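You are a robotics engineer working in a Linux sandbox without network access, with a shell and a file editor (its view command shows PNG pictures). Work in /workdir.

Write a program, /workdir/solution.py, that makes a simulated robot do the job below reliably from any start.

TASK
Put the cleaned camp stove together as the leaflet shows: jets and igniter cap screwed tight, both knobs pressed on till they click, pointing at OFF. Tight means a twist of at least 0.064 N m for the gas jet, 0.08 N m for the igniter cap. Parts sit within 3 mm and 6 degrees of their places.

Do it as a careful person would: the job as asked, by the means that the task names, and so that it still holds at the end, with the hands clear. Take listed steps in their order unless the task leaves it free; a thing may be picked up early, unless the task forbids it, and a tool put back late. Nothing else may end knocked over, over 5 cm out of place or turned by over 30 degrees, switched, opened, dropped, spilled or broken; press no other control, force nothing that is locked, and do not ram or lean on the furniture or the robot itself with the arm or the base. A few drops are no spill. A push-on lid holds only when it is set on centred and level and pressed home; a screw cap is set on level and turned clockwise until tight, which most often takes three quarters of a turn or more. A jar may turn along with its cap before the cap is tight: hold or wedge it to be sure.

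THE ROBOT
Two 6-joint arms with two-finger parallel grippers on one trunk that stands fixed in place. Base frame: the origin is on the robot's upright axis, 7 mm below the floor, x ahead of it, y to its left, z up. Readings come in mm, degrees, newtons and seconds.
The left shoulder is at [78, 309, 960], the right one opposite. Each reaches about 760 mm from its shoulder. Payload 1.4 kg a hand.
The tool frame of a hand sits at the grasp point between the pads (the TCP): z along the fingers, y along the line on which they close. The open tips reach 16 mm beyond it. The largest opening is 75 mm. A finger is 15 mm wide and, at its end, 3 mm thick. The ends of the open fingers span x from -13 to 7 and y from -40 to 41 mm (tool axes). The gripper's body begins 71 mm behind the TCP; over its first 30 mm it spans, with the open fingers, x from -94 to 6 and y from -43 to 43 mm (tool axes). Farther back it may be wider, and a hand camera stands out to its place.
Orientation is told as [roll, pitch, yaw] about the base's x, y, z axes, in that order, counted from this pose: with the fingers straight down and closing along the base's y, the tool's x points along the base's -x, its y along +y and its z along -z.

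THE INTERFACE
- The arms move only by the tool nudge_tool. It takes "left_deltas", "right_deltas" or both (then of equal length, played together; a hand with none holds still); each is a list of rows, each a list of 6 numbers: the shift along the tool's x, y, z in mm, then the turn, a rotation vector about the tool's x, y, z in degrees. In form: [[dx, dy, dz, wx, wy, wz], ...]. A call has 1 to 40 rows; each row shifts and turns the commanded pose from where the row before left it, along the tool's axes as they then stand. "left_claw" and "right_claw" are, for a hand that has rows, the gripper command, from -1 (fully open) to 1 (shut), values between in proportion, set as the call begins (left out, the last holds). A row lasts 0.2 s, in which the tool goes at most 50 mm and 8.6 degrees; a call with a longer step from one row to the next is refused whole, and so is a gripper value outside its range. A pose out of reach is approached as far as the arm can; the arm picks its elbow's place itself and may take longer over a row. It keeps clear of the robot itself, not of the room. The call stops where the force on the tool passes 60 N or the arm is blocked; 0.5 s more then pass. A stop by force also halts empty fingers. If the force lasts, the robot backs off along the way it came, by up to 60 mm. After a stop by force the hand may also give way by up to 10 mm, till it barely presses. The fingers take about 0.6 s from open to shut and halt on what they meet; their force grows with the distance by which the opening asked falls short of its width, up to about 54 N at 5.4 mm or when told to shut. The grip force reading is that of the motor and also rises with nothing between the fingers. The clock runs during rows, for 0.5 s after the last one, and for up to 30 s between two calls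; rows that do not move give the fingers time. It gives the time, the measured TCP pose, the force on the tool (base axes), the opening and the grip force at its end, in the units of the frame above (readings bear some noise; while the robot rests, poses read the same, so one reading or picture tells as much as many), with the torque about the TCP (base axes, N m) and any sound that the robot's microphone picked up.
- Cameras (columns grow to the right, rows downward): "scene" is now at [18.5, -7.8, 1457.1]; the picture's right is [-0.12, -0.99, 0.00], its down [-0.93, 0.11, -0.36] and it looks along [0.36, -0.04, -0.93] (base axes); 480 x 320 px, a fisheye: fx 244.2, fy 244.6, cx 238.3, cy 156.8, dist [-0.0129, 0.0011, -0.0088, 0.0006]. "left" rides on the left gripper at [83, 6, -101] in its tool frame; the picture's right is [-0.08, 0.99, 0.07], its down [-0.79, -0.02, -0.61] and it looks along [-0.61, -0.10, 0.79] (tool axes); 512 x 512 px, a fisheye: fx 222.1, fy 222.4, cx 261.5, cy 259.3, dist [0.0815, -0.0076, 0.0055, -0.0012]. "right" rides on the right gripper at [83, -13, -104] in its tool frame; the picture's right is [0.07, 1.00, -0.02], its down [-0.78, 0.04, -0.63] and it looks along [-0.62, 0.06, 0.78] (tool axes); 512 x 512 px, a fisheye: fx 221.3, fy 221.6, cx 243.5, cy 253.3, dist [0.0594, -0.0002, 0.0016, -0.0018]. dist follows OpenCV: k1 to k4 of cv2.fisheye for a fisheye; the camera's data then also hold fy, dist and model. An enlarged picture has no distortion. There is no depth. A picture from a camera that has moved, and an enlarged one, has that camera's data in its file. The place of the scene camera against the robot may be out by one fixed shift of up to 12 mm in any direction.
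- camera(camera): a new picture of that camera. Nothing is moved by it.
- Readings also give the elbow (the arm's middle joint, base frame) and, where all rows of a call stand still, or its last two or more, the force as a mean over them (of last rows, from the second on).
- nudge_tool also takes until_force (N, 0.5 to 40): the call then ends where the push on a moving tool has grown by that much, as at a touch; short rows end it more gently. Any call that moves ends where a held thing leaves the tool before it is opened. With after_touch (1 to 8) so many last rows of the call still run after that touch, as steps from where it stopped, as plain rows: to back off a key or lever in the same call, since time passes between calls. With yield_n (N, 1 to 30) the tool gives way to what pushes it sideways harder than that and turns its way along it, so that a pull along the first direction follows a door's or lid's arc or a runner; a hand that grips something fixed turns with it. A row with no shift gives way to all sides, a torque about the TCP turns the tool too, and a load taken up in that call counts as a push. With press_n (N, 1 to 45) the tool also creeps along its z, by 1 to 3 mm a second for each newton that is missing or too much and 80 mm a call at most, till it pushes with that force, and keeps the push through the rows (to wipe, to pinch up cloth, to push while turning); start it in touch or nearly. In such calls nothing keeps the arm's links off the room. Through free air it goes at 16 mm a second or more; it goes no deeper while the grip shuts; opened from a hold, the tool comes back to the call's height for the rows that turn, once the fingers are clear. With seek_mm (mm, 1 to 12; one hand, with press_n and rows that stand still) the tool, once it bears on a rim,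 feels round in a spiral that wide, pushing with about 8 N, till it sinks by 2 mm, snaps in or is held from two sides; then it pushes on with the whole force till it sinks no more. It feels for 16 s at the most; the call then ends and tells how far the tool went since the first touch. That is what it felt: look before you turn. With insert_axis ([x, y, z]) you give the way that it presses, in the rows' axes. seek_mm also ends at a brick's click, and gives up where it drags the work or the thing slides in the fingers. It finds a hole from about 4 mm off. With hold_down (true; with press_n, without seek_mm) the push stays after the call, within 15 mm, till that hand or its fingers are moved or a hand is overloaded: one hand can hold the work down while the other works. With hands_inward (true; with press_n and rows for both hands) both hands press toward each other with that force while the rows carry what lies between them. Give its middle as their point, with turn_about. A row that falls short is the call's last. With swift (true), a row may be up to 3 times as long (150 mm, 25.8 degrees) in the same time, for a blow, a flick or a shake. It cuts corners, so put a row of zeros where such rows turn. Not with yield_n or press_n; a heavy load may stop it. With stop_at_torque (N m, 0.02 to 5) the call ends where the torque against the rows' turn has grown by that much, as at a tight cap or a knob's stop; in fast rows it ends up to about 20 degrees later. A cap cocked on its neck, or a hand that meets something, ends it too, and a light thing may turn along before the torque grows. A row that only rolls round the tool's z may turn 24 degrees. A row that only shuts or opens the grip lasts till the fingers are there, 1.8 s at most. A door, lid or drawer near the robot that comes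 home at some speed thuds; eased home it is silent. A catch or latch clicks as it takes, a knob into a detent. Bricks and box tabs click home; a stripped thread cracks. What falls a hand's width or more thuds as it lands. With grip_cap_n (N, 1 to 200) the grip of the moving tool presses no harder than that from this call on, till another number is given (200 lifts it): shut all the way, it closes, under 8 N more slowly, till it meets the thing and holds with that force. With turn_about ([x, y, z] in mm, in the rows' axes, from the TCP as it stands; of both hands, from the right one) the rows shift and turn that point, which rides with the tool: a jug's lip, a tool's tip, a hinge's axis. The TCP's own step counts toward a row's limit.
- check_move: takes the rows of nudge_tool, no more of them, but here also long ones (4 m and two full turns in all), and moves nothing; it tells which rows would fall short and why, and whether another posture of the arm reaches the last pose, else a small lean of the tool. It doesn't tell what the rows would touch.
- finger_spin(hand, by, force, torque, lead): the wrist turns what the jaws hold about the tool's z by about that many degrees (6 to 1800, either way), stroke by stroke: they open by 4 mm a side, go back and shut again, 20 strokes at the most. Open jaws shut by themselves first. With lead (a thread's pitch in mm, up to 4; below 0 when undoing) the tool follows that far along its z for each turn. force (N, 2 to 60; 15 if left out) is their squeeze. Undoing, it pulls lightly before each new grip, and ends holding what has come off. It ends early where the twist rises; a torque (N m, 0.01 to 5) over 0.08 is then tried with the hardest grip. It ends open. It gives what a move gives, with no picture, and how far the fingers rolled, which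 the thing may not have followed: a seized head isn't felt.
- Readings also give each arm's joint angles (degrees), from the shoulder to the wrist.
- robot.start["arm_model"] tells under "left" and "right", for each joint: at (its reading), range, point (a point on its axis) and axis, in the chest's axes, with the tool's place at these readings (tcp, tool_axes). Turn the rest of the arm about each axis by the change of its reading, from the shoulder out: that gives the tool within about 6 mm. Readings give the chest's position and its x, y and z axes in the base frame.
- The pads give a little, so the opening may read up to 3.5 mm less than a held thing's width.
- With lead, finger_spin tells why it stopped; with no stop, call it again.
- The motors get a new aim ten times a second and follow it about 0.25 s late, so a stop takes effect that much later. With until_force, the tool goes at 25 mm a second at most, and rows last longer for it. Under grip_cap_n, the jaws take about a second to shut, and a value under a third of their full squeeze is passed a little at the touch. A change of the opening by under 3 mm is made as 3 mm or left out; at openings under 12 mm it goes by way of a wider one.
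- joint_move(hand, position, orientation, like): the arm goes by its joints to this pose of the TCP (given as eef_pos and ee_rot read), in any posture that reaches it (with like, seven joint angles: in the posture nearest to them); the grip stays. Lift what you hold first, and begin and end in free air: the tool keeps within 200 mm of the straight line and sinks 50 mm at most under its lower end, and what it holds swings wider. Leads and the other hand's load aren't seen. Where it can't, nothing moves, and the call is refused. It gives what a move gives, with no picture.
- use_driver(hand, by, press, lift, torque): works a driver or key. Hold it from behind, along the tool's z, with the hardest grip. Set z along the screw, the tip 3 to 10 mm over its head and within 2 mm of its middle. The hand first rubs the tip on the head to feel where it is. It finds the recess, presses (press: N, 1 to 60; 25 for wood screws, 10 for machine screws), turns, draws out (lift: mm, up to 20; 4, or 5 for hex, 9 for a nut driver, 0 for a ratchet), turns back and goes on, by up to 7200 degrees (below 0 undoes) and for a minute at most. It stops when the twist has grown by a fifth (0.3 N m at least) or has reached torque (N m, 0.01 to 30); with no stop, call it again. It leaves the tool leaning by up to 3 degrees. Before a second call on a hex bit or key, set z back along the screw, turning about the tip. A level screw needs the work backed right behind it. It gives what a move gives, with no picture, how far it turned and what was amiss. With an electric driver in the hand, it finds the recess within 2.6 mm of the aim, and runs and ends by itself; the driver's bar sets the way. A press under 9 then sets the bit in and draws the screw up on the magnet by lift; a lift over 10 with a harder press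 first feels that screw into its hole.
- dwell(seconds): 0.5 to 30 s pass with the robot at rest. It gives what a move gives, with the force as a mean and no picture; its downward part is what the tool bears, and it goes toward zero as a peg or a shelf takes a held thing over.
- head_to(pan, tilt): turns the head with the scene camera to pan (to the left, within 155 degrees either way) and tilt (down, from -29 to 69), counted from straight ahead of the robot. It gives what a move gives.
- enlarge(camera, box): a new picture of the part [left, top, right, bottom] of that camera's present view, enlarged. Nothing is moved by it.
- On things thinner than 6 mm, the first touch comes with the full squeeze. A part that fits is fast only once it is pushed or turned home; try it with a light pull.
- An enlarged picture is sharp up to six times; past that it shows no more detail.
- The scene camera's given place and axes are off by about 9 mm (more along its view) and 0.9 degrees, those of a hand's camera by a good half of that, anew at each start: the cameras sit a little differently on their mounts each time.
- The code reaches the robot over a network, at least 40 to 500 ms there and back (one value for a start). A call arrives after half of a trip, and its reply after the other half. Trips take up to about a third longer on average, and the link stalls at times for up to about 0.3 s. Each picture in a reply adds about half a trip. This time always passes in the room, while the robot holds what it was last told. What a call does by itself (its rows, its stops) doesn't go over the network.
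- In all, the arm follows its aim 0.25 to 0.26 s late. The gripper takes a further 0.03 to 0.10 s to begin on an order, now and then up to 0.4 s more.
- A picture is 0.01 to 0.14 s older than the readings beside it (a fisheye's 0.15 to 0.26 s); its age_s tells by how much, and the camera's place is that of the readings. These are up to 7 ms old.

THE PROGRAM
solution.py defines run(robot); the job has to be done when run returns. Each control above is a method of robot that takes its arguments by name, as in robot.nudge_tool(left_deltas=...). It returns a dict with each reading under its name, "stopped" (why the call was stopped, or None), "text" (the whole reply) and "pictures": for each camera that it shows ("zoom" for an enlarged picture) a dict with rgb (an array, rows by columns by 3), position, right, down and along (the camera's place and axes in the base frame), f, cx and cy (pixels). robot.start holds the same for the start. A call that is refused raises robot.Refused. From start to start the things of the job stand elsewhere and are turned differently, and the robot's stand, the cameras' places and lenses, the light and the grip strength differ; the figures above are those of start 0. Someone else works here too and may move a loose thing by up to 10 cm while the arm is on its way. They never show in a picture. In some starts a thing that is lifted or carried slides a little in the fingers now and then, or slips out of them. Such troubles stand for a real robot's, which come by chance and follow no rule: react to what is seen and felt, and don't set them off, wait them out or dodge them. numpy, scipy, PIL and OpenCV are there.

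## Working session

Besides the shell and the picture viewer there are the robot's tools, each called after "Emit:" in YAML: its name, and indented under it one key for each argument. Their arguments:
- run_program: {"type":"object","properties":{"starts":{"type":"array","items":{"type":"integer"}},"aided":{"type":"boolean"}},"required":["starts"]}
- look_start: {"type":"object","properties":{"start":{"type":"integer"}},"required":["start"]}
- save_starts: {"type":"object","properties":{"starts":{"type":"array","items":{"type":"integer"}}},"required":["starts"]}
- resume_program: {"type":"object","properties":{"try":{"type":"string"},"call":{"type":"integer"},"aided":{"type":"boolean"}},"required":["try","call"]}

Start 0 reads:
time_s: 0.0
left_eef_pos: [276.8, 442.6, 995.4]
left_ee_rot: [0.6, -0.1, 0.1]
left_force: [-0.2, 0.4, 0.7]
left_moment: [-0.01, 0.04, 0.01]
left_opening: 75.0
left_finger_force: 0.1
left_joint angles: [-28.4, 5.2, 0.0, 95.6, 78.8, 90.5, -28.3]
left_elbow: [98.9, 321.1, 1223.2]
right_eef_pos: [247.2, -482.1, 996.2]
right_ee_rot: [-0.6, 0.2, -0.1]
right_force: [0.2, -0.1, -0.4]
right_moment: [0.01, 0.04, -0.01]
right_opening: 75.0
right_finger_force: 0.0
right_joint angles: [-38.0, 4.7, 0.0, 96.1, 79.1, 90.6, -37.9]
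right_elbow: [93.1, -325.9, 1223.1]
chest position: [0.1, 0.0, 960.0]
chest axes: [[1.0, 0.0001, 0.0], [-0.0001, 1.0, 0.0], [0.0, 0.0, 1.0]]
head pan, tilt: [-6.9, 68.8]
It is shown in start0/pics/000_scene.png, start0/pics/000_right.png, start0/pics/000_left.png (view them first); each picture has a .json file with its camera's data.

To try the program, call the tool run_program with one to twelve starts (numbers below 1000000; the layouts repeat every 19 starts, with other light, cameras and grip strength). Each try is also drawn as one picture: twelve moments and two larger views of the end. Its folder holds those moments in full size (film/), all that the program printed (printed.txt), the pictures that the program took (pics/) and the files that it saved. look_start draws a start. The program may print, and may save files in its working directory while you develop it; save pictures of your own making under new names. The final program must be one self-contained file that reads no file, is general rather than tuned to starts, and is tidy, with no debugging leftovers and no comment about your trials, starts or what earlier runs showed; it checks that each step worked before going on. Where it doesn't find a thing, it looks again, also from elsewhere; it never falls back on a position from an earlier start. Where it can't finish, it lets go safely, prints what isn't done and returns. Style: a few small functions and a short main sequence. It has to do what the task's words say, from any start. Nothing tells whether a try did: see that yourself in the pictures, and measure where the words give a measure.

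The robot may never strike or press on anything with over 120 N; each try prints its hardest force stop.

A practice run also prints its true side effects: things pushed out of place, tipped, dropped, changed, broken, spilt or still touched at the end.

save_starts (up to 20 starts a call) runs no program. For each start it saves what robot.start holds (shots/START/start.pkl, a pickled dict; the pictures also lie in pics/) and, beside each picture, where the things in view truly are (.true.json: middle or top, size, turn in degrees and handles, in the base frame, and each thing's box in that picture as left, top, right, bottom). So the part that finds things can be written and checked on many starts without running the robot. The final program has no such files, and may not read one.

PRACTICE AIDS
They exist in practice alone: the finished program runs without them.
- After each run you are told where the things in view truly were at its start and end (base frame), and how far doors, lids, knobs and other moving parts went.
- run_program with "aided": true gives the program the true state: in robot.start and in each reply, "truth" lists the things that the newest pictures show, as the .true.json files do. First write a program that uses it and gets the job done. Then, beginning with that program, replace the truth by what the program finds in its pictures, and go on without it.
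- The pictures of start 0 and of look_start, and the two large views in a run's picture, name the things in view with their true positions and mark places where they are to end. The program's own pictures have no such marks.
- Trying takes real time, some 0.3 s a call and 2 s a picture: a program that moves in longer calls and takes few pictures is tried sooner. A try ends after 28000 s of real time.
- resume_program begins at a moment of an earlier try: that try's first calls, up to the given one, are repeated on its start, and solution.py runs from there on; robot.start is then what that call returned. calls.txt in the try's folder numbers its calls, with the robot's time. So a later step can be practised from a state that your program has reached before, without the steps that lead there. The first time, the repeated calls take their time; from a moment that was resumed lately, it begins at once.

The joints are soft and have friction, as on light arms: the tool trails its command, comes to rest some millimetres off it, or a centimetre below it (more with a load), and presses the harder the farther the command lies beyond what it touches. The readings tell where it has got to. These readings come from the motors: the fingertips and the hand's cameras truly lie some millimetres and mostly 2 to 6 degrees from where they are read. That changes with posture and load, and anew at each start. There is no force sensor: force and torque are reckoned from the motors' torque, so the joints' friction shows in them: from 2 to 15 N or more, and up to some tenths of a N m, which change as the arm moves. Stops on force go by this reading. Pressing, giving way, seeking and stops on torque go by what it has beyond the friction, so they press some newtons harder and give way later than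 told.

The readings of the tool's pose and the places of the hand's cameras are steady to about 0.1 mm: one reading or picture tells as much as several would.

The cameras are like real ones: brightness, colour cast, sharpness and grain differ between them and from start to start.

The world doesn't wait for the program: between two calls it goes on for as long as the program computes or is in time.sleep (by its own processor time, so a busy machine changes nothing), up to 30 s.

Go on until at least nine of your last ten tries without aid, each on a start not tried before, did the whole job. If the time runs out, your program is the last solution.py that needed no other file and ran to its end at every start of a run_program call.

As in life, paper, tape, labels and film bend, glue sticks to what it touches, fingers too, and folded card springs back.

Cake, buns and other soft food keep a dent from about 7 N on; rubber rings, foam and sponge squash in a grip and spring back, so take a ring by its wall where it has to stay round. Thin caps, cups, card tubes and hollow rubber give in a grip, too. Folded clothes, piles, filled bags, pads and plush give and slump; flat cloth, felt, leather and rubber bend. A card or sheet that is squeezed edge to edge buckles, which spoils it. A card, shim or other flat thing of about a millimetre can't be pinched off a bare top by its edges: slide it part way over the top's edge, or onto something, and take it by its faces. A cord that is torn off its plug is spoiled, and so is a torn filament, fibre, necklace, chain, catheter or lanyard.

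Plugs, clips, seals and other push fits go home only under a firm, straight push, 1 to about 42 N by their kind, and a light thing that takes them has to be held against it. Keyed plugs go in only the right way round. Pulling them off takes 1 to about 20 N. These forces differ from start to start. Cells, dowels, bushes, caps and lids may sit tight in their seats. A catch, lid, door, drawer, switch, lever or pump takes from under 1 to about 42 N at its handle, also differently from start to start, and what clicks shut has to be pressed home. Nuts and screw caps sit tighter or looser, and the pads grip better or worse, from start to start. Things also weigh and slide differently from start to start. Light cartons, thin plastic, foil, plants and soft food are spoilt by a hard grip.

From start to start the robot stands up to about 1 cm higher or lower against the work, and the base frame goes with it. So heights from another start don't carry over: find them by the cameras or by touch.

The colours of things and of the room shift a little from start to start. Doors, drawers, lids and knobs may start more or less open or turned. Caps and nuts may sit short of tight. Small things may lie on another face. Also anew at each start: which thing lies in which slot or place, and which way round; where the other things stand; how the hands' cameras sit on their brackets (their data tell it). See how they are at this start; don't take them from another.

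```bash
cd /workdir; ls -laR . | head -50; cat start0/pics/*.json; nproc; free -g; python3 -c "import cv2, scipy, numpy; print(cv2.__version__, scipy.__version__, numpy.__version__)"; python3 --version; pip list 2>/dev/null
```

```text
.:
total 16
drwxr-xr-x  4 agent agent 4096 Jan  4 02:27 .
drwxr-xr-x 22 root  root  4096 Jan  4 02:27 ..
drwxr-xr-x  2 agent agent 4096 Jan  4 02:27 pics
drwxr-xr-x  3 agent agent 4096 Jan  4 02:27 start0

./pics:
total 8
drwxr-xr-x 2 agent agent 4096 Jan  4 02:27 .
drwxr-xr-x 4 agent agent 4096 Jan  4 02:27 ..

./start0:
total 12
drwxr-xr-x 3 agent agent 4096 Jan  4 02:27 .
drwxr-xr-x 4 agent agent 4096 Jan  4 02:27 ..
drwxr-xr-x 2 agent agent 4096 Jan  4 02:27 pics

./start0/pics:
total 1032
drwxr-xr-x 2 agent agent   4096 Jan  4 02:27 .
drwxr-xr-x 3 agent agent   4096 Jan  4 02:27 ..
-rw-r--r-- 1 agent agent    274 Jan  1  1970 000_left.json
-rw-r--r-- 1 agent agent 393848 Jan  1  1970 000_left.png
-rw-r--r-- 1 agent agent    274 Jan  1  1970 000_right.json
-rw-r--r-- 1 agent agent 382639 Jan  1  1970 000_right.png
-rw-r--r-- 1 agent agent    271 Jan  1  1970 000_scene.json
-rw-r--r-- 1 agent agent 251682 Jan  1  1970 000_scene.png
{"position": [193.3, 446.9, 1097.0], "right": [0.0793, 0.9953, -0.0556], "down": [0.7907, -0.0289, 0.6115], "along": [0.607, -0.0925, -0.7893], "f": 222.1, "cx": 261.5, "cy": 259.3, "fy": 222.4, "dist": [0.0815, -0.0076, 0.0055, -0.0012], "model": "fisheye", "age_s": 0.195}{"position": [164.9, -494.6, 1101.7], "right": [-0.0659, 0.9978, 0.0123], "down": [0.7806, 0.0438, 0.6235], "along": [0.6216, 0.0507, -0.7817], "f": 221.3, "cx": 243.5, "cy": 253.3, "fy": 221.6, "dist": [0.0594, -0.0002, 0.0016, -0.0018], "model": "fisheye", "age_s": 0.183}{"position": [18.5, -7.8, 1457.1], "right": [-0.1194, -0.9928, 0.0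], "down": [-0.9254, 0.1113, -0.3624], "along": [0.3598, -0.0433, -0.932], "f": 244.2, "cx": 238.3, "cy": 156.8, "fy": 244.6, "dist": [-0.0129, 0.0011, -0.0088, 0.0006], "model": "fisheye", "age_s": 0.171}2
               total        used        free      shared  buff/cache   available
Mem:               3           0           3           0           0           3
Swap:              0           0           0
4.12.0 1.16.1 2.3.5
Python 3.13.15
```

View /workdir/start0/pics/000_scene.png

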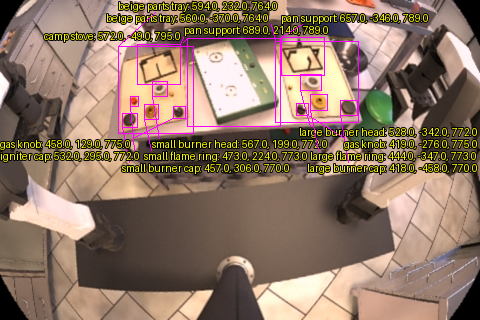

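View /workdir/start0/pics/000_right.png

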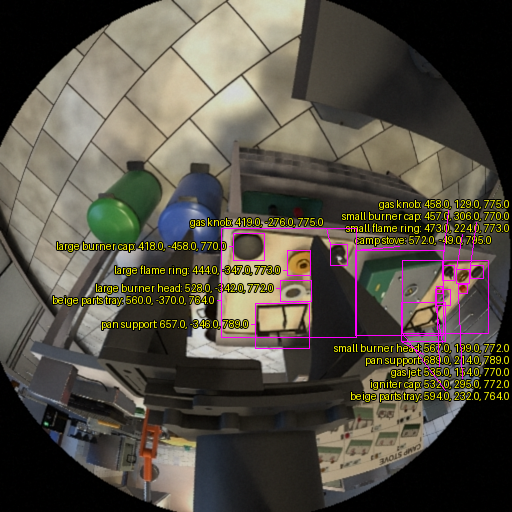

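View /workdir/start0/pics/000_left.png

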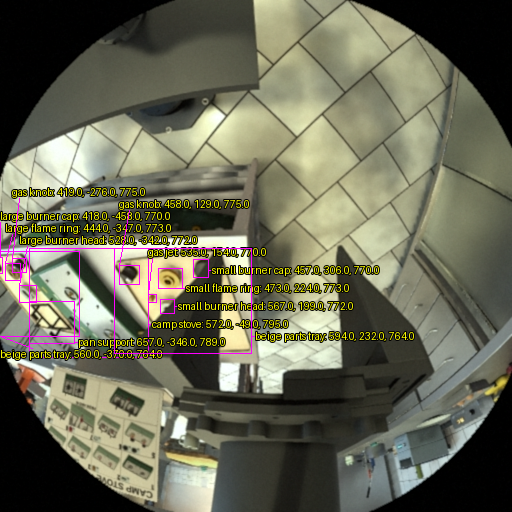

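Emit:
save_starts:
  starts: [0,1,2,3,4,5,6,7,8,9,10,11,12,13,14,15,16,17,18]

```text
shots/0: start.pkl, pics/000_scene.true.json, pics/000_right.true.json, pics/000_left.true.json
shots/1: start.pkl, pics/000_scene.true.json, pics/000_right.true.json, pics/000_left.true.json
shots/2: start.pkl, pics/000_scene.true.json, pics/000_right.true.json, pics/000_left.true.json
shots/3: start.pkl, pics/000_scene.true.json, pics/000_right.true.json, pics/000_left.true.json
shots/4: start.pkl, pics/000_scene.true.json, pics/000_right.true.json, pics/000_left.true.json
shots/5: start.pkl, pics/000_scene.true.json, pics/000_right.true.json, pics/000_left.true.json
shots/6: start.pkl, pics/000_scene.true.json, pics/000_right.true.json, pics/000_left.true.json
shots/7: start.pkl, pics/000_scene.true.json, pics/000_right.true.json, pics/000_left.true.json
shots/8: start.pkl, pics/000_scene.true.json, pics/000_right.true.json, pics/000_left.true.json
shots/9: start.pkl, pics/000_scene.true.json, pics/000_right.true.json, pics/000_left.true.json
shots/10: start.pkl, pics/000_scene.true.json, pics/000_right.true.json, pics/000_left.true.json
shots/11: start.pkl, pics/000_scene.true.json, pics/000_right.true.json, pics/000_left.true.json
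shots/12: start.pkl, pics/000_scene.true.json, pics/000_right.true.json, pics/000_left.true.json
shots/13: start.pkl, pics/000_scene.true.json, pics/000_right.true.json, pics/000_left.true.json
shots/14: start.pkl, pics/000_scene.true.json, pics/000_right.true.json, pics/000_left.true.json
shots/15: start.pkl, pics/000_scene.true.json, pics/000_right.true.json, pics/000_left.true.json
shots/16: start.pkl, pics/000_scene.true.json, pics/000_right.true.json, pics/000_left.true.json
shots/17: start.pkl, pics/000_scene.true.json, pics/000_right.true.json, pics/000_left.true.json
shots/18: start.pkl, pics/000_scene.true.json, pics/000_right.true.json, pics/000_left.true.json
```

Emit:
look_start:
  start: 1

```text
time_s: 0.0
left_eef_pos: [297.9, 399.0, 995.5]
left_ee_rot: [0.3, 0.7, 0.0]
left_force: [-0.7, -0.3, -0.1]
left_moment: [0.01, -0.01, -0.02]
left_opening: 75.1
left_finger_force: 0.0
left_joint angles: [-19.0, 6.4, 0.0, 94.5, 79.7, 90.5, -19.0]
left_elbow: [106.9, 316.0, 1222.1]
right_eef_pos: [207.4, -513.4, 996.0]
right_ee_rot: [-0.5, 0.0, -0.1]
right_force: [0.3, -0.6, 0.0]
right_moment: [0.01, 0.01, -0.01]
right_opening: 75.1
right_finger_force: 0.0
right_joint angles: [-47.9, 2.9, 0.0, 98.0, 78.7, 90.4, -47.8]
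right_elbow: [81.9, -325.1, 1224.0]
chest position: [0.1, -0.0, 959.9]
chest axes: [[1.0, -0.0001, 0.0], [0.0001, 1.0, 0.0], [0.0, 0.0, 1.0]]
head pan, tilt: [-28.9, 45.0]
pictures: runs/002_start1/pics/000_scene.png, runs/002_start1/pics/000_right.png, runs/002_start1/pics/000_left.png
```

```bash
cd /workdir; ls -R shots/0 runs; python3 -c "
import json
for c in ['scene','right','left']:
    d=json.load(open(f'shots/0/pics/000_{c}.true.json'))
    print(c, type(d))
    for t in (d if isinstance(d,list) else d.items()): print('  ',t)
import pickle
s=pickle.load(open('shots/0/start.pkl','rb'))
for k,v in s.items():
    if k!='pictures': print(k,':',v)
for k,v in s['pictures'].items(): print(k,{a:(b if a!='rgb' else b.shape) for a,b in v.items()})
"
```

```text
runs:
002_start1

runs/002_start1:
pics

runs/002_start1/pics:
000_left.json
000_left.png
000_right.json
000_right.png
000_scene.json
000_scene.png

shots/0:
pics
start.pkl

shots/0/pics:
000_left.json
000_left.png
000_left.true.json
000_right.json
000_right.png
000_right.true.json
000_scene.json
000_scene.png
000_scene.true.json
scene <class 'dict'>
   ('time_s', 0.0)
   ('things', [{'name': 'camp stove', 'centre': [572.0, -49.0, 795.0], 'size': [330.0, 233.0, 76.0], 'yaw': 13.0, 'tilt': 0, 'foot_top_z': [757.0, 833.0], 'box': [187, 38, 280, 126]}, {'name': 'small burner head', 'centre': [567.0, 199.0, 772.0], 'size': [55.0, 55.0, 21.0], 'yaw': -14.0, 'tilt': 0, 'foot_top_z': [762.0, 783.0], 'box': [152, 81, 167, 96]}, {'name': 'small flame ring', 'centre': [473.0, 224.0, 773.0], 'size': [47.0, 47.0, 22.0], 'yaw': 39.0, 'tilt': 0, 'foot_top_z': [762.0, 784.0], 'box': [144, 104, 158, 119]}, {'name': 'small burner cap', 'centre': [457.0, 306.0, 770.0], 'size': [47.0, 47.0, 16.0], 'yaw': 98.0, 'tilt': 0, 'foot_top_z':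 [762.0, 777.0], 'box': [122, 113, 137, 127]}, {'name': 'pan support', 'centre': [689.0, 214.0, 789.0], 'size': [130.0, 130.0, 54.0], 'yaw': 104.0, 'tilt': 0, 'foot_top_z': [762.0, 816.0], 'box': [137, 44, 180, 84]}, {'name': 'large burner head', 'centre': [528.0, -342.0, 772.0], 'size': [64.0, 64.0, 21.0], 'yaw': 40.0, 'tilt': 0, 'foot_top_z': [762.0, 783.0], 'box': [300, 74, 321, 90]}, {'name': 'large flame ring', 'centre': [444.0, -347.0, 773.0], 'size': [58.0, 58.0, 22.0], 'yaw': -77.0, 'tilt': 0, 'foot_top_z': [762.0, 784.0], 'box': [310, 94, 327, 110]}, {'name': 'large burner cap', 'centre': [418.0, -458.0, 770.0], 'size': [58.0, 58.0, 16.0], 'yaw': 165.0, 'tilt': 0, 'foot_top_z': [762.0, 777.0], 'box': [340, 100, 357, 115]}, {'name': 'pan support', 'centre': [657.0, -346.0, 789.0], 'size': [130.0, 130.0, 54.0], 'yaw': -174.0, 'tilt': 0, 'foot_top_z': [762.0, 816.0], 'box': [281, 37, 324, 75]}, {'name': 'gas jet', 'centre': [535.0, 154.0, 770.0], 'size': [14.0, 14.0, 16.0], 'yaw': -117.0, 'tilt': 0, 'foot_top_z': [762.0, 778.0]}, {'name': 'gas knob', 'centre': [458.0, 129.0, 775.0], 'size': [34.0, 34.0, 27.0], 'yaw': -42.0, 'tilt': 0, 'foot_top_z': [762.0, 789.0], 'box': [173, 106, 185, 118]}, {'name': 'gas knob', 'centre': [419.0, -276.0, 775.0], 'size': [34.0, 34.0, 27.0], 'yaw': 147.0, 'tilt': 0, 'foot_top_z': [762.0, 789.0], 'box': [296, 103, 308, 115]}, {'name': 'igniter cap', 'centre': [532.0, 295.0, 772.0], 'size': [26.0, 26.0, 20.0], 'yaw': -23.0, 'tilt': 0, 'foot_top_z': [762.0, 782.0], 'box': [130, 96, 138, 106]}, {'name': 'beige parts tray', 'centre': [560.0, -370.0, 764.0], 'size': [250.0, 350.0, 14.0], 'yaw': -92.0, 'tilt': 0, 'foot_top_z': [757.0, 771.0], 'box': [275, 41, 358, 122]}, {'name': 'beige parts tray', 'centre': [594.0, 232.0, 764.0], 'size':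 [250.0, 350.0, 14.0], 'yaw': -85.0, 'tilt': 0, 'foot_top_z': [757.0, 771.0], 'box': [118, 46, 193, 133]}])
right <class 'dict'>
   ('time_s', 0.0)
   ('things', [{'name': 'camp stove', 'centre': [572.0, -49.0, 795.0], 'size': [330.0, 233.0, 76.0], 'yaw': 13.0, 'tilt': 0, 'foot_top_z': [757.0, 833.0], 'box': [355, 250, 443, 335]}, {'name': 'small burner head', 'centre': [567.0, 199.0, 772.0], 'size': [55.0, 55.0, 21.0], 'yaw': -14.0, 'tilt': 0, 'foot_top_z': [762.0, 783.0], 'box': [435, 289, 450, 305]}, {'name': 'small flame ring', 'centre': [473.0, 224.0, 773.0], 'size': [47.0, 47.0, 22.0], 'yaw': 39.0, 'tilt': 0, 'foot_top_z': [762.0, 784.0], 'box': [456, 269, 469, 283]}, {'name': 'small burner cap', 'centre': [457.0, 306.0, 770.0], 'size': [47.0, 47.0, 16.0], 'yaw': 98.0, 'tilt': 0, 'foot_top_z': [762.0, 777.0], 'box': [470, 265, 483, 278]}, {'name': 'pan support', 'centre': [689.0, 214.0, 789.0], 'size': [130.0, 130.0, 54.0], 'yaw': 104.0, 'tilt': 0, 'foot_top_z': [762.0, 816.0], 'box': [401, 302, 445, 341]}, {'name': 'large burner head', 'centre': [528.0, -342.0, 772.0], 'size': [64.0, 64.0, 21.0], 'yaw': 40.0, 'tilt': 0, 'foot_top_z': [762.0, 783.0], 'box': [280, 280, 311, 301]}, {'name': 'large flame ring', 'centre': [444.0, -347.0, 773.0], 'size': [58.0, 58.0, 22.0], 'yaw': -77.0, 'tilt': 0, 'foot_top_z': [762.0, 784.0], 'box': [287, 250, 310, 275]}, {'name': 'large burner cap', 'centre': [418.0, -458.0, 770.0], 'size': [58.0, 58.0, 16.0], 'yaw': 165.0, 'tilt': 0, 'foot_top_z': [762.0, 777.0], 'box': [233, 233, 264, 260]}, {'name': 'pan support', 'centre': [657.0, -346.0, 789.0], 'size': [130.0, 130.0, 54.0], 'yaw': -174.0, 'tilt': 0, 'foot_top_z': [762.0, 816.0], 'box': [255, 303, 309, 348]}, {'name': 'gas jet', 'centre': [535.0, 154.0, 770.0], 'size': [14.0, 14.0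, 16.0], 'yaw': -117.0, 'tilt': 0, 'foot_top_z': [762.0, 778.0], 'box': [436, 286, 442, 293]}, {'name': 'gas knob', 'centre': [458.0, 129.0, 775.0], 'size': [34.0, 34.0, 27.0], 'yaw': -42.0, 'tilt': 0, 'foot_top_z': [762.0, 789.0], 'box': [442, 265, 454, 280]}, {'name': 'gas knob', 'centre': [419.0, -276.0, 775.0], 'size': [34.0, 34.0, 27.0], 'yaw': 147.0, 'tilt': 0, 'foot_top_z': [762.0, 789.0], 'box': [330, 244, 347, 265]}, {'name': 'igniter cap', 'centre': [532.0, 295.0, 772.0], 'size': [26.0, 26.0, 20.0], 'yaw': -23.0, 'tilt': 0, 'foot_top_z': [762.0, 782.0], 'box': [458, 284, 467, 293]}, {'name': 'beige parts tray', 'centre': [560.0, -370.0, 764.0], 'size': [250.0, 350.0, 14.0], 'yaw': -92.0, 'tilt': 0, 'foot_top_z': [757.0, 771.0], 'box': [221, 228, 356, 337]}, {'name': 'beige parts tray', 'centre': [594.0, 232.0, 764.0], 'size': [250.0, 350.0, 14.0], 'yaw': -85.0, 'tilt': 0, 'foot_top_z': [757.0, 771.0], 'box': [402, 260, 488, 333]}])
left <class 'dict'>
   ('time_s', 0.0)
   ('things', [{'name': 'camp stove', 'centre': [572.0, -49.0, 795.0], 'size': [330.0, 233.0, 76.0], 'yaw': 13.0, 'tilt': 0, 'foot_top_z': [757.0, 833.0], 'box': [29, 248, 148, 357]}, {'name': 'small burner head', 'centre': [567.0, 199.0, 772.0], 'size': [55.0, 55.0, 21.0], 'yaw': -14.0, 'tilt': 0, 'foot_top_z': [762.0, 783.0], 'box': [160, 299, 174, 313]}, {'name': 'small flame ring', 'centre': [473.0, 224.0, 773.0], 'size': [47.0, 47.0, 22.0], 'yaw': 39.0, 'tilt': 0, 'foot_top_z': [762.0, 784.0], 'box': [158, 268, 182, 288]}, {'name': 'small burner cap', 'centre': [457.0, 306.0, 770.0], 'size': [47.0, 47.0, 16.0], 'yaw': 98.0, 'tilt': 0, 'foot_top_z': [762.0, 777.0], 'box': [193, 259, 208, 277]}, {'name': 'pan support', 'centre': [689.0, 214.0, 789.0], 'size': [130.0, 130.0, 54.0], 'yaw': 104.0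, 'tilt': 0, 'foot_top_z': [762.0, 816.0]}, {'name': 'large burner head', 'centre': [528.0, -342.0, 772.0], 'size': [64.0, 64.0, 21.0], 'yaw': 40.0, 'tilt': 0, 'foot_top_z': [762.0, 783.0], 'box': [19, 285, 36, 302]}, {'name': 'large flame ring', 'centre': [444.0, -347.0, 773.0], 'size': [58.0, 58.0, 22.0], 'yaw': -77.0, 'tilt': 0, 'foot_top_z': [762.0, 784.0], 'box': [5, 263, 20, 280]}, {'name': 'large burner cap', 'centre': [418.0, -458.0, 770.0], 'size': [58.0, 58.0, 16.0], 'yaw': 165.0, 'tilt': 0, 'foot_top_z': [762.0, 777.0], 'box': [-12, 257, 2, 273]}, {'name': 'pan support', 'centre': [657.0, -346.0, 789.0], 'size': [130.0, 130.0, 54.0], 'yaw': -174.0, 'tilt': 0, 'foot_top_z': [762.0, 816.0], 'box': [29, 301, 74, 343]}, {'name': 'gas jet', 'centre': [535.0, 154.0, 770.0], 'size': [14.0, 14.0, 16.0], 'yaw': -117.0, 'tilt': 0, 'foot_top_z': [762.0, 778.0], 'box': [148, 294, 156, 302]}, {'name': 'gas knob', 'centre': [458.0, 129.0, 775.0], 'size': [34.0, 34.0, 27.0], 'yaw': -42.0, 'tilt': 0, 'foot_top_z': [762.0, 789.0], 'box': [119, 265, 139, 284]}, {'name': 'gas knob', 'centre': [419.0, -276.0, 775.0], 'size': [34.0, 34.0, 27.0], 'yaw': 147.0, 'tilt': 0, 'foot_top_z': [762.0, 789.0], 'box': [12, 258, 26, 272]}, {'name': 'igniter cap', 'centre': [532.0, 295.0, 772.0], 'size': [26.0, 26.0, 20.0], 'yaw': -23.0, 'tilt': 0, 'foot_top_z': [762.0, 782.0]}, {'name': 'beige parts tray', 'centre': [560.0, -370.0, 764.0], 'size': [250.0, 350.0, 14.0], 'yaw': -92.0, 'tilt': 0, 'foot_top_z': [757.0, 771.0], 'box': [-14, 251, 79, 336]}, {'name': 'beige parts tray', 'centre': [594.0, 232.0, 764.0], 'size': [250.0, 350.0, 14.0], 'yaw': -85.0, 'tilt': 0, 'foot_top_z': [757.0, 771.0], 'box': [114, 248, 251, 353]}])
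stopped : None
text : time_s: 0.0
left_eef_pos: [276.8, 442.6, 995.4]
left_ee_rot: [0.6, -0.1, 0.1]
left_force: [-0.2, 0.4, 0.7]
left_moment: [-0.01, 0.04, 0.01]
left_opening: 75.0
left_finger_force: 0.1
left_joint angles: [-28.4, 5.2, 0.0, 95.6, 78.8, 90.5, -28.3]
left_elbow: [98.9, 321.1, 1223.2]
right_eef_pos: [247.2, -482.1, 996.2]
right_ee_rot: [-0.6, 0.2, -0.1]
right_force: [0.2, -0.1, -0.4]
right_moment: [0.01, 0.04, -0.01]
right_opening: 75.0
right_finger_force: 0.0
right_joint angles: [-38.0, 4.7, 0.0, 96.1, 79.1, 90.6, -37.9]
right_elbow: [93.1, -325.9, 1223.1]
chest position: [0.1, 0.0, 960.0]
chest axes: [[1.0, 0.0001, 0.0], [-0.0001, 1.0, 0.0], [0.0, 0.0, 1.0]]
head pan, tilt: [-6.9, 68.8]
time_s : 0.0
left_eef_pos : [276.8, 442.6, 995.4]
left_ee_rot : [0.6, -0.1, 0.1]
left_force : [-0.2, 0.4, 0.7]
left_moment : [-0.01, 0.04, 0.01]
left_opening : 75.0
left_finger_force : 0.1
left_joint angles : [-28.4, 5.2, 0.0, 95.6, 78.8, 90.5, -28.3]
left_elbow : [98.9, 321.1, 1223.2]
right_eef_pos : [247.2, -482.1, 996.2]
right_ee_rot : [-0.6, 0.2, -0.1]
right_force : [0.2, -0.1, -0.4]
right_moment : [0.01, 0.04, -0.01]
right_opening : 75.0
right_finger_force : 0.0
right_joint angles : [-38.0, 4.7, 0.0, 96.1, 79.1, 90.6, -37.9]
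right_elbow : [93.1, -325.9, 1223.1]
chest position : [0.1, 0.0, 960.0]
chest axes : [[1.0, 0.0001, 0.0], [-0.0001, 1.0, 0.0], [0.0, 0.0, 1.0]]
head pan, tilt : [-6.9, 68.8]
arm_model : {'left': {'at': [-28.36, 5.23, 0.0, 95.65, 78.79, 90.5, -28.26], 'range': [[-148.0, 173.0], [-88.0, 118.0], [0.0, 0.0], [2.0, 175.0], [-88.0, 88.0], [2.0, 178.0], [-118.0, 118.0]], 'point': [[60.0, 300.0, -40.9], [77.6, 309.5, 0.0], [77.6, 309.5, 0.0], [98.8, 320.9, 262.9], [320.5, 440.6, 275.6], [355.6, 459.6, 201.8], [320.9, 441.2, 166.3]], 'axis': [[0.0, 0.0, -1.0], [-0.4751, 0.88, 0.0], [0.0, 0.0, 0.0], [-0.4751, 0.88, 0.0], [-0.4751, 0.88, 0.0], [0.8799, 0.4751, 0.0057], [-0.0009, -0.0104, 0.9999]], 'slides': [False, False, False, False, False, False, False], 'tcp': [277.0, 442.5, 35.3], 'tool_axes': [[-1.0, -0.0018, -0.0009], [-0.0018, 0.9999, 0.0104], [0.0009, 0.0104, -0.9999]]}, 'right': {'at': [-37.96, 4.68, 0.0, 96.07, 79.06, 90.57, -37.86], 'range': [[-148.0, 173.0], [-88.0, 118.0], [0.0, 0.0], [2.0, 175.0], [-88.0, 88.0], [2.0, 178.0], [-118.0, 118.0]], 'point': [[60.0, -300.0, -40.9], [75.8, -312.3, 0.0], [75.8, -312.3, 0.0], [92.8, -325.5, 263.1], [291.4, -480.5, 276.4], [322.7, -504.9, 202.5], [291.4, -481.0, 167.1]], 'axis': [[0.0, 0.0, 1.0], [0.6151, 0.7885, 0.0], [0.0, 0.0, 0.0], [0.6151, 0.7885, 0.0], [0.6151, 0.7885, 0.0], [-0.7885, 0.6151, -0.0032], [-0.0036, -0.0098, -0.9999]], 'slides': [False, False, False, False, False, False, False], 'tcp': [247.0, -482.2, 36.2], 'tool_axes': [[-1.0, 0.0016, 0.0036], [0.0016, 1.0, -0.0098], [-0.0036, -0.0098, -0.9999]]}}
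scene {'position': array([  18.5,   -7.8, 1457.1]), 'right': array([-0.1194, -0.9928,  0.    ]), 'down': array([-0.9254,  0.1113, -0.3624]), 'along': array([ 0.3598, -0.0433, -0.932 ]), 'f': 244.2, 'cx': 238.3, 'cy': 156.8, 'fy': 244.6, 'dist': array([-0.0129,  0.0011, -0.0088,  0.0006]), 'model': 'fisheye', 'age_s': 0.171, 'rgb': (320, 480, 3)}
right {'position': array([ 164.9, -494.6, 1101.7]), 'right': array([-0.0659,  0.9978,  0.0123]), 'down': array([0.7806, 0.0438, 0.6235]), 'along': array([ 0.6216,  0.0507, -0.7817]), 'f': 221.3, 'cx': 243.5, 'cy': 253.3, 'fy': 221.6, 'dist': array([ 0.0594, -0.0002,  0.0016, -0.0018]), 'model': 'fisheye', 'age_s': 0.183, 'rgb': (512, 512, 3)}
left {'position': array([ 193.3,  446.9, 1097. ]), 'right': array([ 0.0793,  0.9953, -0.0556]), 'down': array([ 0.7907, -0.0289,  0.6115]), 'along': array([ 0.607 , -0.0925, -0.7893]), 'f': 222.1, 'cx': 261.5, 'cy': 259.3, 'fy': 222.4, 'dist': array([ 0.0815, -0.0076,  0.0055, -0.0012]), 'model': 'fisheye', 'age_s': 0.195, 'rgb': (512, 512, 3)}
```

View /workdir/runs/002_start1/pics/000_scene.png

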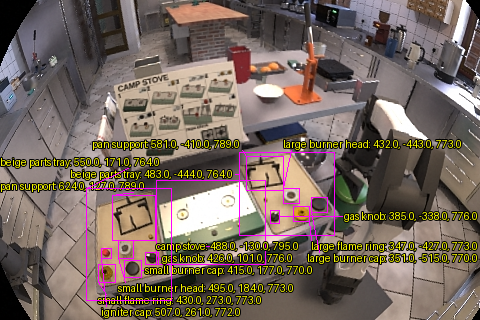

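```bash
cd /workdir; python3 -c "
import json,pickle
for s in range(19):
    th={}
    for c in ['scene','right','left']:
        d=json.load(open(f'shots/{s}/pics/000_{c}.true.json'))
        for t in d['things']: th[(t['name'],tuple(t['centre']))]=t
    st=pickle.load(open(f'shots/{s}/start.pkl','rb'))
    print('start',s,st['head pan, tilt'],st['left_eef_pos'],st['right_eef_pos'], st['chest position'])
    print('   '+'; '.join(f\"{t['name'].replace('burner ','').replace('flame ','').replace('beige parts ','')} {[int(x) for x in t['centre']]} y{int(t['yaw'])}\"+(f\" t{t['tilt']}\" if t['tilt'] else '') for k,t in sorted(th.items())))
    print('   ',sorted(set((t['name'][:9],tuple(int(x) for x in t['size'])) for t in th.values())) if s<3 else '')
"
cat > solution.py <<'E'
def run(robot):
    r=robot.head_to(pan=0,tilt=42)
    print(r['text'])
    r=robot.camera(camera='scene')
    print(r['text'])
    for box in [[150,40,330,160],[170,60,260,120],[240,60,330,120],[170,100,260,160],[240,100,330,160],[190,160,330,260],[100,160,230,260],[290,160,410,260]]:
        r=robot.enlarge(camera='scene',box=box)
        print(r['text'])
        print({k:(v if k!='rgb' else v.shape) for k,v in r['pictures']['zoom'].items()})
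E
```

```text
start 0 [-6.9, 68.8] [276.8, 442.6, 995.4] [247.2, -482.1, 996.2] [0.1, 0.0, 960.0]
   tray [560, -370, 764] y-92; tray [594, 232, 764] y-85; camp stove [572, -49, 795] y13; gas jet [535, 154, 770] y-117; gas knob [419, -276, 775] y147; gas knob [458, 129, 775] y-42; igniter cap [532, 295, 772] y-23; large cap [418, -458, 770] y165; large head [528, -342, 772] y40; large ring [444, -347, 773] y-77; pan support [657, -346, 789] y-174; pan support [689, 214, 789] y104; small cap [457, 306, 770] y98; small head [567, 199, 772] y-14; small ring [473, 224, 773] y39
    [('beige par', (250, 350, 14)), ('camp stov', (330, 233, 76)), ('gas jet', (14, 14, 16)), ('gas knob', (34, 34, 27)), ('igniter c', (26, 26, 20)), ('large bur', (58, 58, 16)), ('large bur', (64, 64, 21)), ('large fla', (58, 58, 22)), ('pan suppo', (130, 130, 54)), ('small bur', (47, 47, 16)), ('small bur', (55, 55, 21)), ('small fla', (47, 47, 22))]
start 1 [-28.9, 45.0] [297.9, 399.0, 995.5] [207.4, -513.4, 996.0] [0.1, -0.0, 959.9]
   tray [483, -444, 764] y-97; tray [550, 171, 764] y-97; camp stove [488, -130, 795] y-97; gas jet [505, 84, 770] y-151; gas knob [385, -338, 776] y-157; gas knob [426, 101, 776] y-28; igniter cap [507, 261, 772] y134; large cap [351, -515, 770] y-76; large head [432, -443, 773] y-115; large ring [347, -427, 773] y-103; pan support [581, -410, 789] y73; pan support [624, 127, 789] y0; small cap [415, 177, 770] y-113; small head [495, 184, 773] y-21; small ring [430, 273, 773] y86
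    [('beige par', (250, 350, 14)), ('camp stov', (330, 233, 76)), ('gas jet', (14, 14, 16)), ('gas knob', (34, 34, 27)), ('igniter c', (26, 26, 20)), ('large bur', (58, 58, 16)), ('large bur', (64, 64, 21)), ('large fla', (58, 58, 22)), ('pan suppo', (130, 130, 54)), ('small bur', (47, 47, 16)), ('small bur', (55, 55, 21)), ('small fla', (47, 47, 22))]
start 2 [-30.1, 44.0] [279.1, 437.7, 982.0] [243.7, -485.9, 1012.4] [-0.2, -0.1, 959.9]
   camp stove [641, -65, 781] y-162; gas jet [542, -277, 756] y-20; gas jet [595, 141, 756] y-27; gas knob [479, -265, 762] y-165; gas knob [518, 134, 762] y-89; igniter cap [552, 295, 758] y-57; large cap [480, -373, 756] y-5; large head [558, -351, 759] y-29; large ring [479, -447, 759] y29; pan support [696, -362, 775] y-85; pan support [717, 229, 775] y98; small cap [504, 296, 756] y-90; small head [584, 240, 759] y65; small ring [514, 200, 759] y-112
    [('camp stov', (330, 233, 76)), ('gas jet', (14, 14, 16)), ('gas knob', (34, 34, 27)), ('igniter c', (26, 26, 20)), ('large bur', (58, 58, 16)), ('large bur', (64, 64, 21)), ('large fla', (58, 58, 22)), ('pan suppo', (130, 130, 54)), ('small bur', (47, 47, 16)), ('small bur', (55, 55, 21)), ('small fla', (47, 47, 22))]
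start 3 [-15.7, 37.8] [263.7, 458.2, 1022.0] [261.9, -466.7, 986.6] [0.1, -0.0, 960.0]
   tray [560, -324, 755] y-93; camp stove [581, -14, 786] y-93; gas knob [430, -232, 767] y-122; gas knob [438, 215, 767] y-107; igniter cap [547, 357, 763] y129; large cap [418, -385, 761] y60; large head [509, -333, 764] y-65; large ring [430, -295, 764] y116; pan support [645, -322, 780] y72; pan support [677, 294, 780] y-6; small cap [441, 285, 761] y79; small head [551, 266, 764] y75; small ring [456, 352, 764] y78
    
start 4 [-5.3, 52.8] [292.9, 161.0, 991.4] [315.1, -111.7, 991.9] [-0.1, 0.1, 959.9]
   tray [512, 362, 758] y-87; tray [530, -247, 758] y-86; camp stove [538, 92, 789] y1; gas jet [461, 257, 764] y114; gas jet [462, -152, 764] y-42; gas knob [369, 282, 770] y-91; gas knob [409, -184, 770] y-26; igniter cap [485, 429, 766] y13; large cap [386, -238, 764] y162; large head [503, -223, 767] y14; large ring [421, -315, 767] y-117; pan support [608, -243, 783] y-9; pan support [610, 326, 783] y-84; small cap [402, 323, 764] y111; small head [464, 335, 767] y14; small ring [369, 429, 767] y-147
    
start 5 [-22.5, 60.6] [286.3, 427.9, 985.4] [325.9, -222.5, 986.9] [0.0, -0.1, 960.1]
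   tray [528, -385, 754] y-92; tray [535, 232, 754] y-92; camp stove [510, -77, 785] y-92; gas jet [485, 157, 760] y105; gas knob [391, -287, 766] y-101; gas knob [399, 147, 766] y52; igniter cap [504, 289, 762] y19; large cap [397, -355, 760] y35; large head [499, -381, 763] y109; large ring [414, -453, 763] y57; pan support [603, 199, 779] y175; pan support [627, -368, 779] y97; small cap [400, 297, 760] y-167; small head [502, 211, 763] y7; small ring [414, 236, 763] y69
    
start 6 [-26.2, 36.7] [291.0, 415.8, 987.3] [225.8, -506.6, 988.3] [-0.0, -0.1, 959.9]
   tray [536, -425, 757] y-96; tray [597, 192, 757] y-96; camp stove [556, -116, 788] y-96; gas jet [532, 131, 763] y168; gas knob [410, -333, 769] y161; gas knob [472, 127, 769] y-116; igniter cap [567, 259, 765] y46; large cap [421, -478, 763] y-86; large head [499, -396, 766] y-158; large ring [398, -391, 766] y126; pan support [608, -424, 782] y-102; pan support [658, 161, 782] y-110; small cap [458, 199, 763] y-21; small head [544, 207, 766] y140; small ring [481, 263, 766] y-20
    
start 7 [1.9, 35.1] [213.0, 513.1, 981.3] [296.8, -402.5, 979.5] [0.1, -0.0, 960.0]
   tray [523, 428, 750] y-85; tray [581, -190, 750] y-88; camp stove [546, 122, 781] y-85; gas jet [521, -93, 756] y19; gas knob [392, 330, 761] y-119; gas knob [435, -114, 761] y-9; igniter cap [465, 516, 758] y82; large cap [446, -275, 756] y82; large head [548, -207, 758] y163; large ring [471, -180, 759] y-89; pan support [599, 393, 775] y-101; pan support [660, -170, 775] y101; small cap [387, 481, 756] y-43; small head [474, 434, 758] y64; small ring [421, 392, 759] y-120
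    
start 8 [-10.4, 51.2] [311.0, 125.3, 987.8] [266.3, -455.2, 1006.5] [0.0, -0.1, 960.0]
   tray [527, 314, 755] y-84; camp stove [547, 1, 786] y-85; gas jet [481, 235, 761] y9; gas jet [578, -236, 761] y35; gas knob [391, 216, 766] y5; gas knob [520, -214, 766] y81; igniter cap [458, 383, 763] y-80; large cap [541, -392, 761] y-12; large head [615, -289, 763] y169; large ring [537, -294, 764] y-95; pan support [605, 314, 780] y-85; pan support [749, -269, 780] y95; small cap [398, 361, 761] y-99; small head [475, 302, 763] y114; small ring [401, 273, 764] y25
    
start 9 [28.3, 46.8] [233.8, 492.2, 1028.4] [285.3, -429.1, 989.1] [0.1, 0.1, 960.2]
   tray [529, -238, 758] y-101; tray [540, 362, 758] y-91; camp stove [537, 55, 789] y179; gas jet [480, -153, 764] y116; gas jet [514, 271, 764] y7; gas knob [399, 276, 769] y-123; gas knob [409, -119, 769] y106; igniter cap [513, 423, 766] y-70; large cap [396, -186, 763] y6; large head [467, -224, 766] y89; large ring [392, -266, 767] y-159; pan support [613, -244, 783] y58; pan support [628, 325, 783] y89; small cap [403, 422, 763] y-68; small head [493, 328, 766] y19; small ring [431, 342, 767] y164
    
start 10 [-25.5, 46.8] [273.2, 446.3, 993.8] [251.6, -479.5, 1028.8] [0.1, 0.0, 960.1]
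   tray [574, 255, 762] y-92; camp stove [624, -59, 793] y1; gas jet [535, 189, 768] y22; gas knob [453, 175, 774] y49; gas knob [470, -237, 774] y-153; igniter cap [515, 321, 770] y138; large cap [496, -394, 768] y-122; large head [572, -327, 771] y-2; large ring [485, -314, 771] y71; pan support [650, 238, 787] y-117; pan support [685, -337, 787] y-12; small cap [451, 270, 768] y175; small head [514, 254, 771] y-8; small ring [432, 335, 771] y110
    
start 11 [-0.5, 68.8] [252.1, 480.0, 981.8] [273.0, -448.9, 1026.4] [-0.1, 0.0, 960.1]
   tray [551, 334, 750] y-84; tray [568, -287, 750] y-84; camp stove [513, 18, 781] y-85; gas jet [496, -216, 756] y102; gas knob [440, -196, 762] y-177; gas knob [450, 228, 762] y-17; igniter cap [484, 408, 758] y4; large cap [471, -355, 756] y176; large head [534, -304, 759] y-47; large ring [426, -277, 759] y55; pan support [638, 349, 775] y90; pan support [658, -258, 775] y105; small cap [409, 410, 756] y125; small head [515, 295, 759] y147; small ring [429, 293, 759] y-103
    
start 12 [-0.9, 38.8] [232.2, 499.4, 998.3] [288.6, -425.5, 997.0] [-0.0, -0.1, 960.0]
   tray [523, 411, 767] y-84; tray [586, -205, 767] y-84; camp stove [553, 100, 798] y-84; gas jet [474, 344, 773] y15; gas jet [527, -111, 773] y-89; gas knob [418, 314, 778] y-110; gas knob [465, -112, 778] y110; igniter cap [489, 470, 775] y31; large cap [471, -188, 773] y93; large head [553, -223, 775] y-45; large ring [473, -283, 776] y25; pan support [617, 413, 792] y12; pan support [675, -155, 792] y-87; small cap [411, 376, 773] y176; small head [465, 400, 775] y-143; small ring [388, 445, 776] y164
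    
start 13 [24.5, 54.0] [224.5, 499.9, 991.5] [292.4, -418.5, 992.1] [-0.0, 0.0, 960.1]
   tray [550, 393, 762] y-89; tray [594, -226, 762] y-89; camp stove [514, 83, 793] y-88; gas jet [542, -119, 768] y-91; gas knob [440, 302, 773] y-19; gas knob [471, -125, 773] y-10; igniter cap [498, 494, 770] y-125; large cap [472, -317, 767] y-57; large head [552, -203, 770] y-175; large ring [457, -213, 771] y-27; pan support [643, 362, 787] y100; pan support [678, -221, 787] y86; small cap [447, 462, 767] y64; small head [518, 365, 770] y127; small ring [427, 362, 771] y50
    
start 14 [-18.7, 43.3] [289.3, 421.1, 990.1] [286.6, -170.7, 992.3] [0.1, -0.1, 959.9]
   tray [545, -398, 760] y-90; tray [546, 222, 760] y-90; camp stove [518, -88, 791] y-89; gas jet [503, 127, 766] y-62; gas knob [407, 147, 771] y-31; gas knob [408, -325, 771] y-37; igniter cap [498, 272, 768] y-54; large cap [421, -455, 766] y143; large head [505, -412, 768] y-163; large ring [440, -382, 769] y-81; pan support [626, 220, 785] y167; pan support [633, -360, 785] y-13; small cap [431, 211, 766] y-134; small head [497, 210, 768] y66; small ring [403, 300, 769] y-156
    
start 15 [20.9, 68.8] [282.5, 433.5, 1009.0] [238.9, -489.1, 1017.5] [0.0, 0.0, 960.1]
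   camp stove [613, -76, 781] y-177; gas jet [512, -288, 756] y105; gas knob [432, -275, 761] y-113; gas knob [492, 130, 761] y49; igniter cap [581, 289, 758] y-100; large cap [460, -415, 756] y-52; large head [526, -345, 758] y-129; large ring [431, -343, 759] y-172; pan support [650, -343, 775] y-108; pan support [688, 232, 775] y-161; small cap [488, 199, 756] y91; small head [548, 233, 758] y50; small ring [462, 311, 759] y96
    
start 16 [-10.3, 68.8] [259.6, 469.3, 994.8] [267.5, -459.0, 995.3] [0.0, -0.1, 960.0]
   tray [540, 345, 764] y-86; tray [584, -273, 764] y-86; camp stove [552, 35, 795] y-86; gas jet [490, 250, 770] y-106; gas knob [423, 265, 776] y96; gas knob [465, -204, 776] y-142; igniter cap [477, 426, 772] y-4; large cap [453, -286, 770] y-163; large head [528, -290, 773] y101; large ring [465, -371, 773] y-96; pan support [629, 310, 789] y-101; pan support [643, -234, 789] y20; small cap [430, 327, 770] y-163; small head [497, 351, 773] y-16; small ring [397, 403, 773] y-179
    
start 17 [16.4, 68.8] [251.0, 475.6, 990.3] [274.8, -451.5, 990.5] [0.1, -0.0, 960.0]
   tray [560, -276, 760] y-93; tray [604, 338, 760] y-95; camp stove [579, 29, 791] y-93; gas jet [524, -160, 766] y-150; gas knob [451, -169, 772] y-160; gas knob [465, 270, 772] y50; igniter cap [569, 432, 768] y169; large cap [423, -266, 766] y89; large head [518, -271, 769] y132; large ring [445, -340, 769] y108; pan support [646, -261, 785] y-22; pan support [673, 307, 785] y173; small cap [475, 420, 766] y-26; small head [546, 335, 769] y-11; small ring [477, 323, 769] y-175
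    
start 18 [5.1, 67.4] [283.4, 438.8, 984.1] [336.4, -206.0, 985.7] [0.2, 0.0, 960.0]
   tray [553, 252, 753] y-88; tray [574, -367, 753] y-88; camp stove [555, -57, 784] y-88; gas jet [517, 157, 759] y10; gas jet [519, -272, 759] y36; gas knob [409, 170, 765] y111; gas knob [445, -271, 765] y-53; igniter cap [495, 348, 761] y24; large cap [465, -436, 759] y-171; large head [518, -372, 762] y-7; large ring [431, -350, 762] y52; pan support [639, 222, 778] y-73; pan support [662, -363, 778] y76; small cap [442, 214, 759] y-132; small head [491, 249, 762] y93; small ring [436, 317, 762] y84
    
```

Emit:
run_program:
  starts: [0]
  aided: true

```text
start 0: the program ran to its end; ended at 3 s after 10 calls; force stops 0; side effects: none; picture: runs/003_start0/film.png
truly, at the start (base frame, mm): camp stove middle [572.0, -49.0, 795.0], turned 13.0 degrees; small burner head middle [567.0, 199.0, 772.0], turned -14.0 degrees; small flame ring middle [473.0, 224.0, 773.0], turned 39.0 degrees; small burner cap middle [457.0, 306.0, 770.0], turned 98.0 degrees; pan support middle [689.0, 214.0, 789.0], turned 104.0 degrees; large burner head middle [528.0, -342.0, 772.0], turned 40.0 degrees; large flame ring middle [444.0, -347.0, 773.0], turned -77.0 degrees; large burner cap middle [418.0, -458.0, 770.0], turned 165.0 degrees; pan support middle [657.0, -346.0, 789.0], turned -174.0 degrees; gas jet middle [535.0, 154.0, 770.0], turned -117.0 degrees; gas knob middle [458.0, 129.0, 775.0], turned -42.0 degrees; gas knob middle [419.0, -276.0, 775.0], turned 147.0 degrees; igniter cap middle [532.0, 295.0, 772.0], turned -23.0 degrees; beige parts tray middle [560.0, -370.0, 764.0], turned -92.0 degrees; beige parts tray middle [594.0, 232.0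, 764.0], turned -85.0 degrees
truly, at the end (base frame, mm): camp stove middle [572.0, -49.0, 795.0], turned 13.0 degrees; small burner head middle [567.0, 199.0, 772.0], turned -14.0 degrees; small flame ring middle [473.0, 224.0, 773.0], turned 39.0 degrees; small burner cap middle [457.0, 306.0, 770.0], turned 98.0 degrees; pan support middle [689.0, 214.0, 789.0], turned 104.0 degrees; large burner head middle [528.0, -342.0, 772.0], turned 40.0 degrees; large flame ring middle [444.0, -347.0, 773.0], turned -77.0 degrees; large burner cap middle [418.0, -458.0, 770.0], turned 165.0 degrees; pan support middle [657.0, -346.0, 789.0], turned -174.0 degrees; gas jet middle [535.0, 154.0, 770.0], turned -117.0 degrees; gas knob middle [458.0, 129.0, 775.0], turned -42.0 degrees; gas jet middle [513.0, -259.0, 770.0], turned 68.0 degrees; gas knob middle [419.0, -276.0, 775.0], turned 147.0 degrees; igniter cap middle [532.0, 295.0, 772.0], turned -23.0 degrees; beige parts tray middle [560.0, -370.0, 764.0], turned -92.0 degrees; beige parts tray middle [594.0, 232.0, 764.0], turned -85.0 degrees
 5.000e-04, -7.441e-01]), 'along': array([ 7.441e-01, -6.000e-04, -6.680e-01]), 'f': 566.5, 'cx': 234.6, 'cy': 391.7, 'age_s': 0.168, 'rgb': (480, 480, 3)}
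4.92 times; it has an f, cx and cy of its own
{'position': array([ 5.6200e+01, -1.0000e-01,  1.4969e+03]), 'right': array([-8.e-04, -1.e+00,  0.e+00]), 'down': array([-6.680e-01,  5.000e-04, -7.441e-01]), 'along': array([ 7.441e-01, -6.000e-04, -6.680e-01]), 'f': 1201.2, 'cx': 366.3, 'cy': 590.3, 'age_s': 0.191, 'rgb': (480, 480, 3)}
4.76 times; it has an f, cx and cy of its own
{'position': array([ 5.6200e+01, -1.0000e-01,  1.4969e+03]), 'right': array([-8.e-04, -1.e+00,  0.e+00]), 'down': array([-6.680e-01,  5.000e-04, -7.441e-01]), 'along': array([ 7.441e-01, -6.000e-04, -6.680e-01]), 'f': 1162.6, 'cx': -8.5, 'cy': 584.8, 'age_s': 0.193, 'rgb': (480, 480, 3)}
5.12 times; it has an f, cx and cy of its own
{'position': array([ 5.6200e+01, -1.0000e-01,  1.4969e+03]), 'right': array([-8.e-04, -1.e+00,  0.e+00]), 'down': array([-6.680e-01,  5.000e-04, -7.441e-01]), 'along': array([ 7.441e-01, -6.000e-04, -6.680e-01]), 'f': 1251.3, 'cx': 366.4, 'cy': 383.7, 'age_s': 0.196, 'rgb': (480, 480, 3)}
4.97 times; it has an f, cx and cy of its own
{'position': array([ 5.6200e+01, -1.0000e-01,  1.4969e+03]), 'right': array([-8.e-04, -1.e+00,  0.e+00]), 'down': array([-6.680e-01,  5.000e-04, -7.441e-01]), 'along': array([ 7.441e-01, -6.000e-04, -6.680e-01]), 'f': 1212.9, 'cx': -8.9, 'cy': 382.6, 'age_s': 0.199, 'rgb': (480, 480, 3)}
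3.08 times; it has an f, cx and cy of its own
{'position': array([ 5.6200e+01, -1.0000e-01,  1.4969e+03]), 'right': array([-8.e-04, -1.e+00,  0.e+00]), 'down': array([-6.680e-01,  5.000e-04, -7.441e-01]), 'along': array([ 7.441e-01, -6.000e-04, -6.680e-01]), 'f': 753.2, 'cx': 160.9, 'cy': 55.6, 'age_s': 0.188, 'rgb': (480, 480, 3)}
2.99 times; it has an f, cx and cy of its own
{'position': array([ 5.6200e+01, -1.0000e-01,  1.4969e+03]), 'right': array([-8.e-04, -1.e+00,  0.e+00]), 'down': array([-6.680e-01,  5.000e-04, -7.441e-01]), 'along': array([ 7.441e-01, -6.000e-04, -6.680e-01]), 'f': 730.4, 'cx': 504.9, 'cy': 46.8, 'age_s': 0.177, 'rgb': (480, 480, 3)}
2.73 times; it has an f, cx and cy of its own
{'position': array([ 5.6200e+01, -1.0000e-01,  1.4969e+03]), 'right': array([-8.e-04, -1.e+00,  0.e+00]), 'down': array([-6.680e-01,  5.000e-04, -7.441e-01]), 'along': array([ 7.441e-01, -6.000e-04, -6.680e-01]), 'f': 666.0, 'cx': -143.4, 'cy': 48.4, 'age_s': 0.17, 'rgb': (480, 480, 3)}
```

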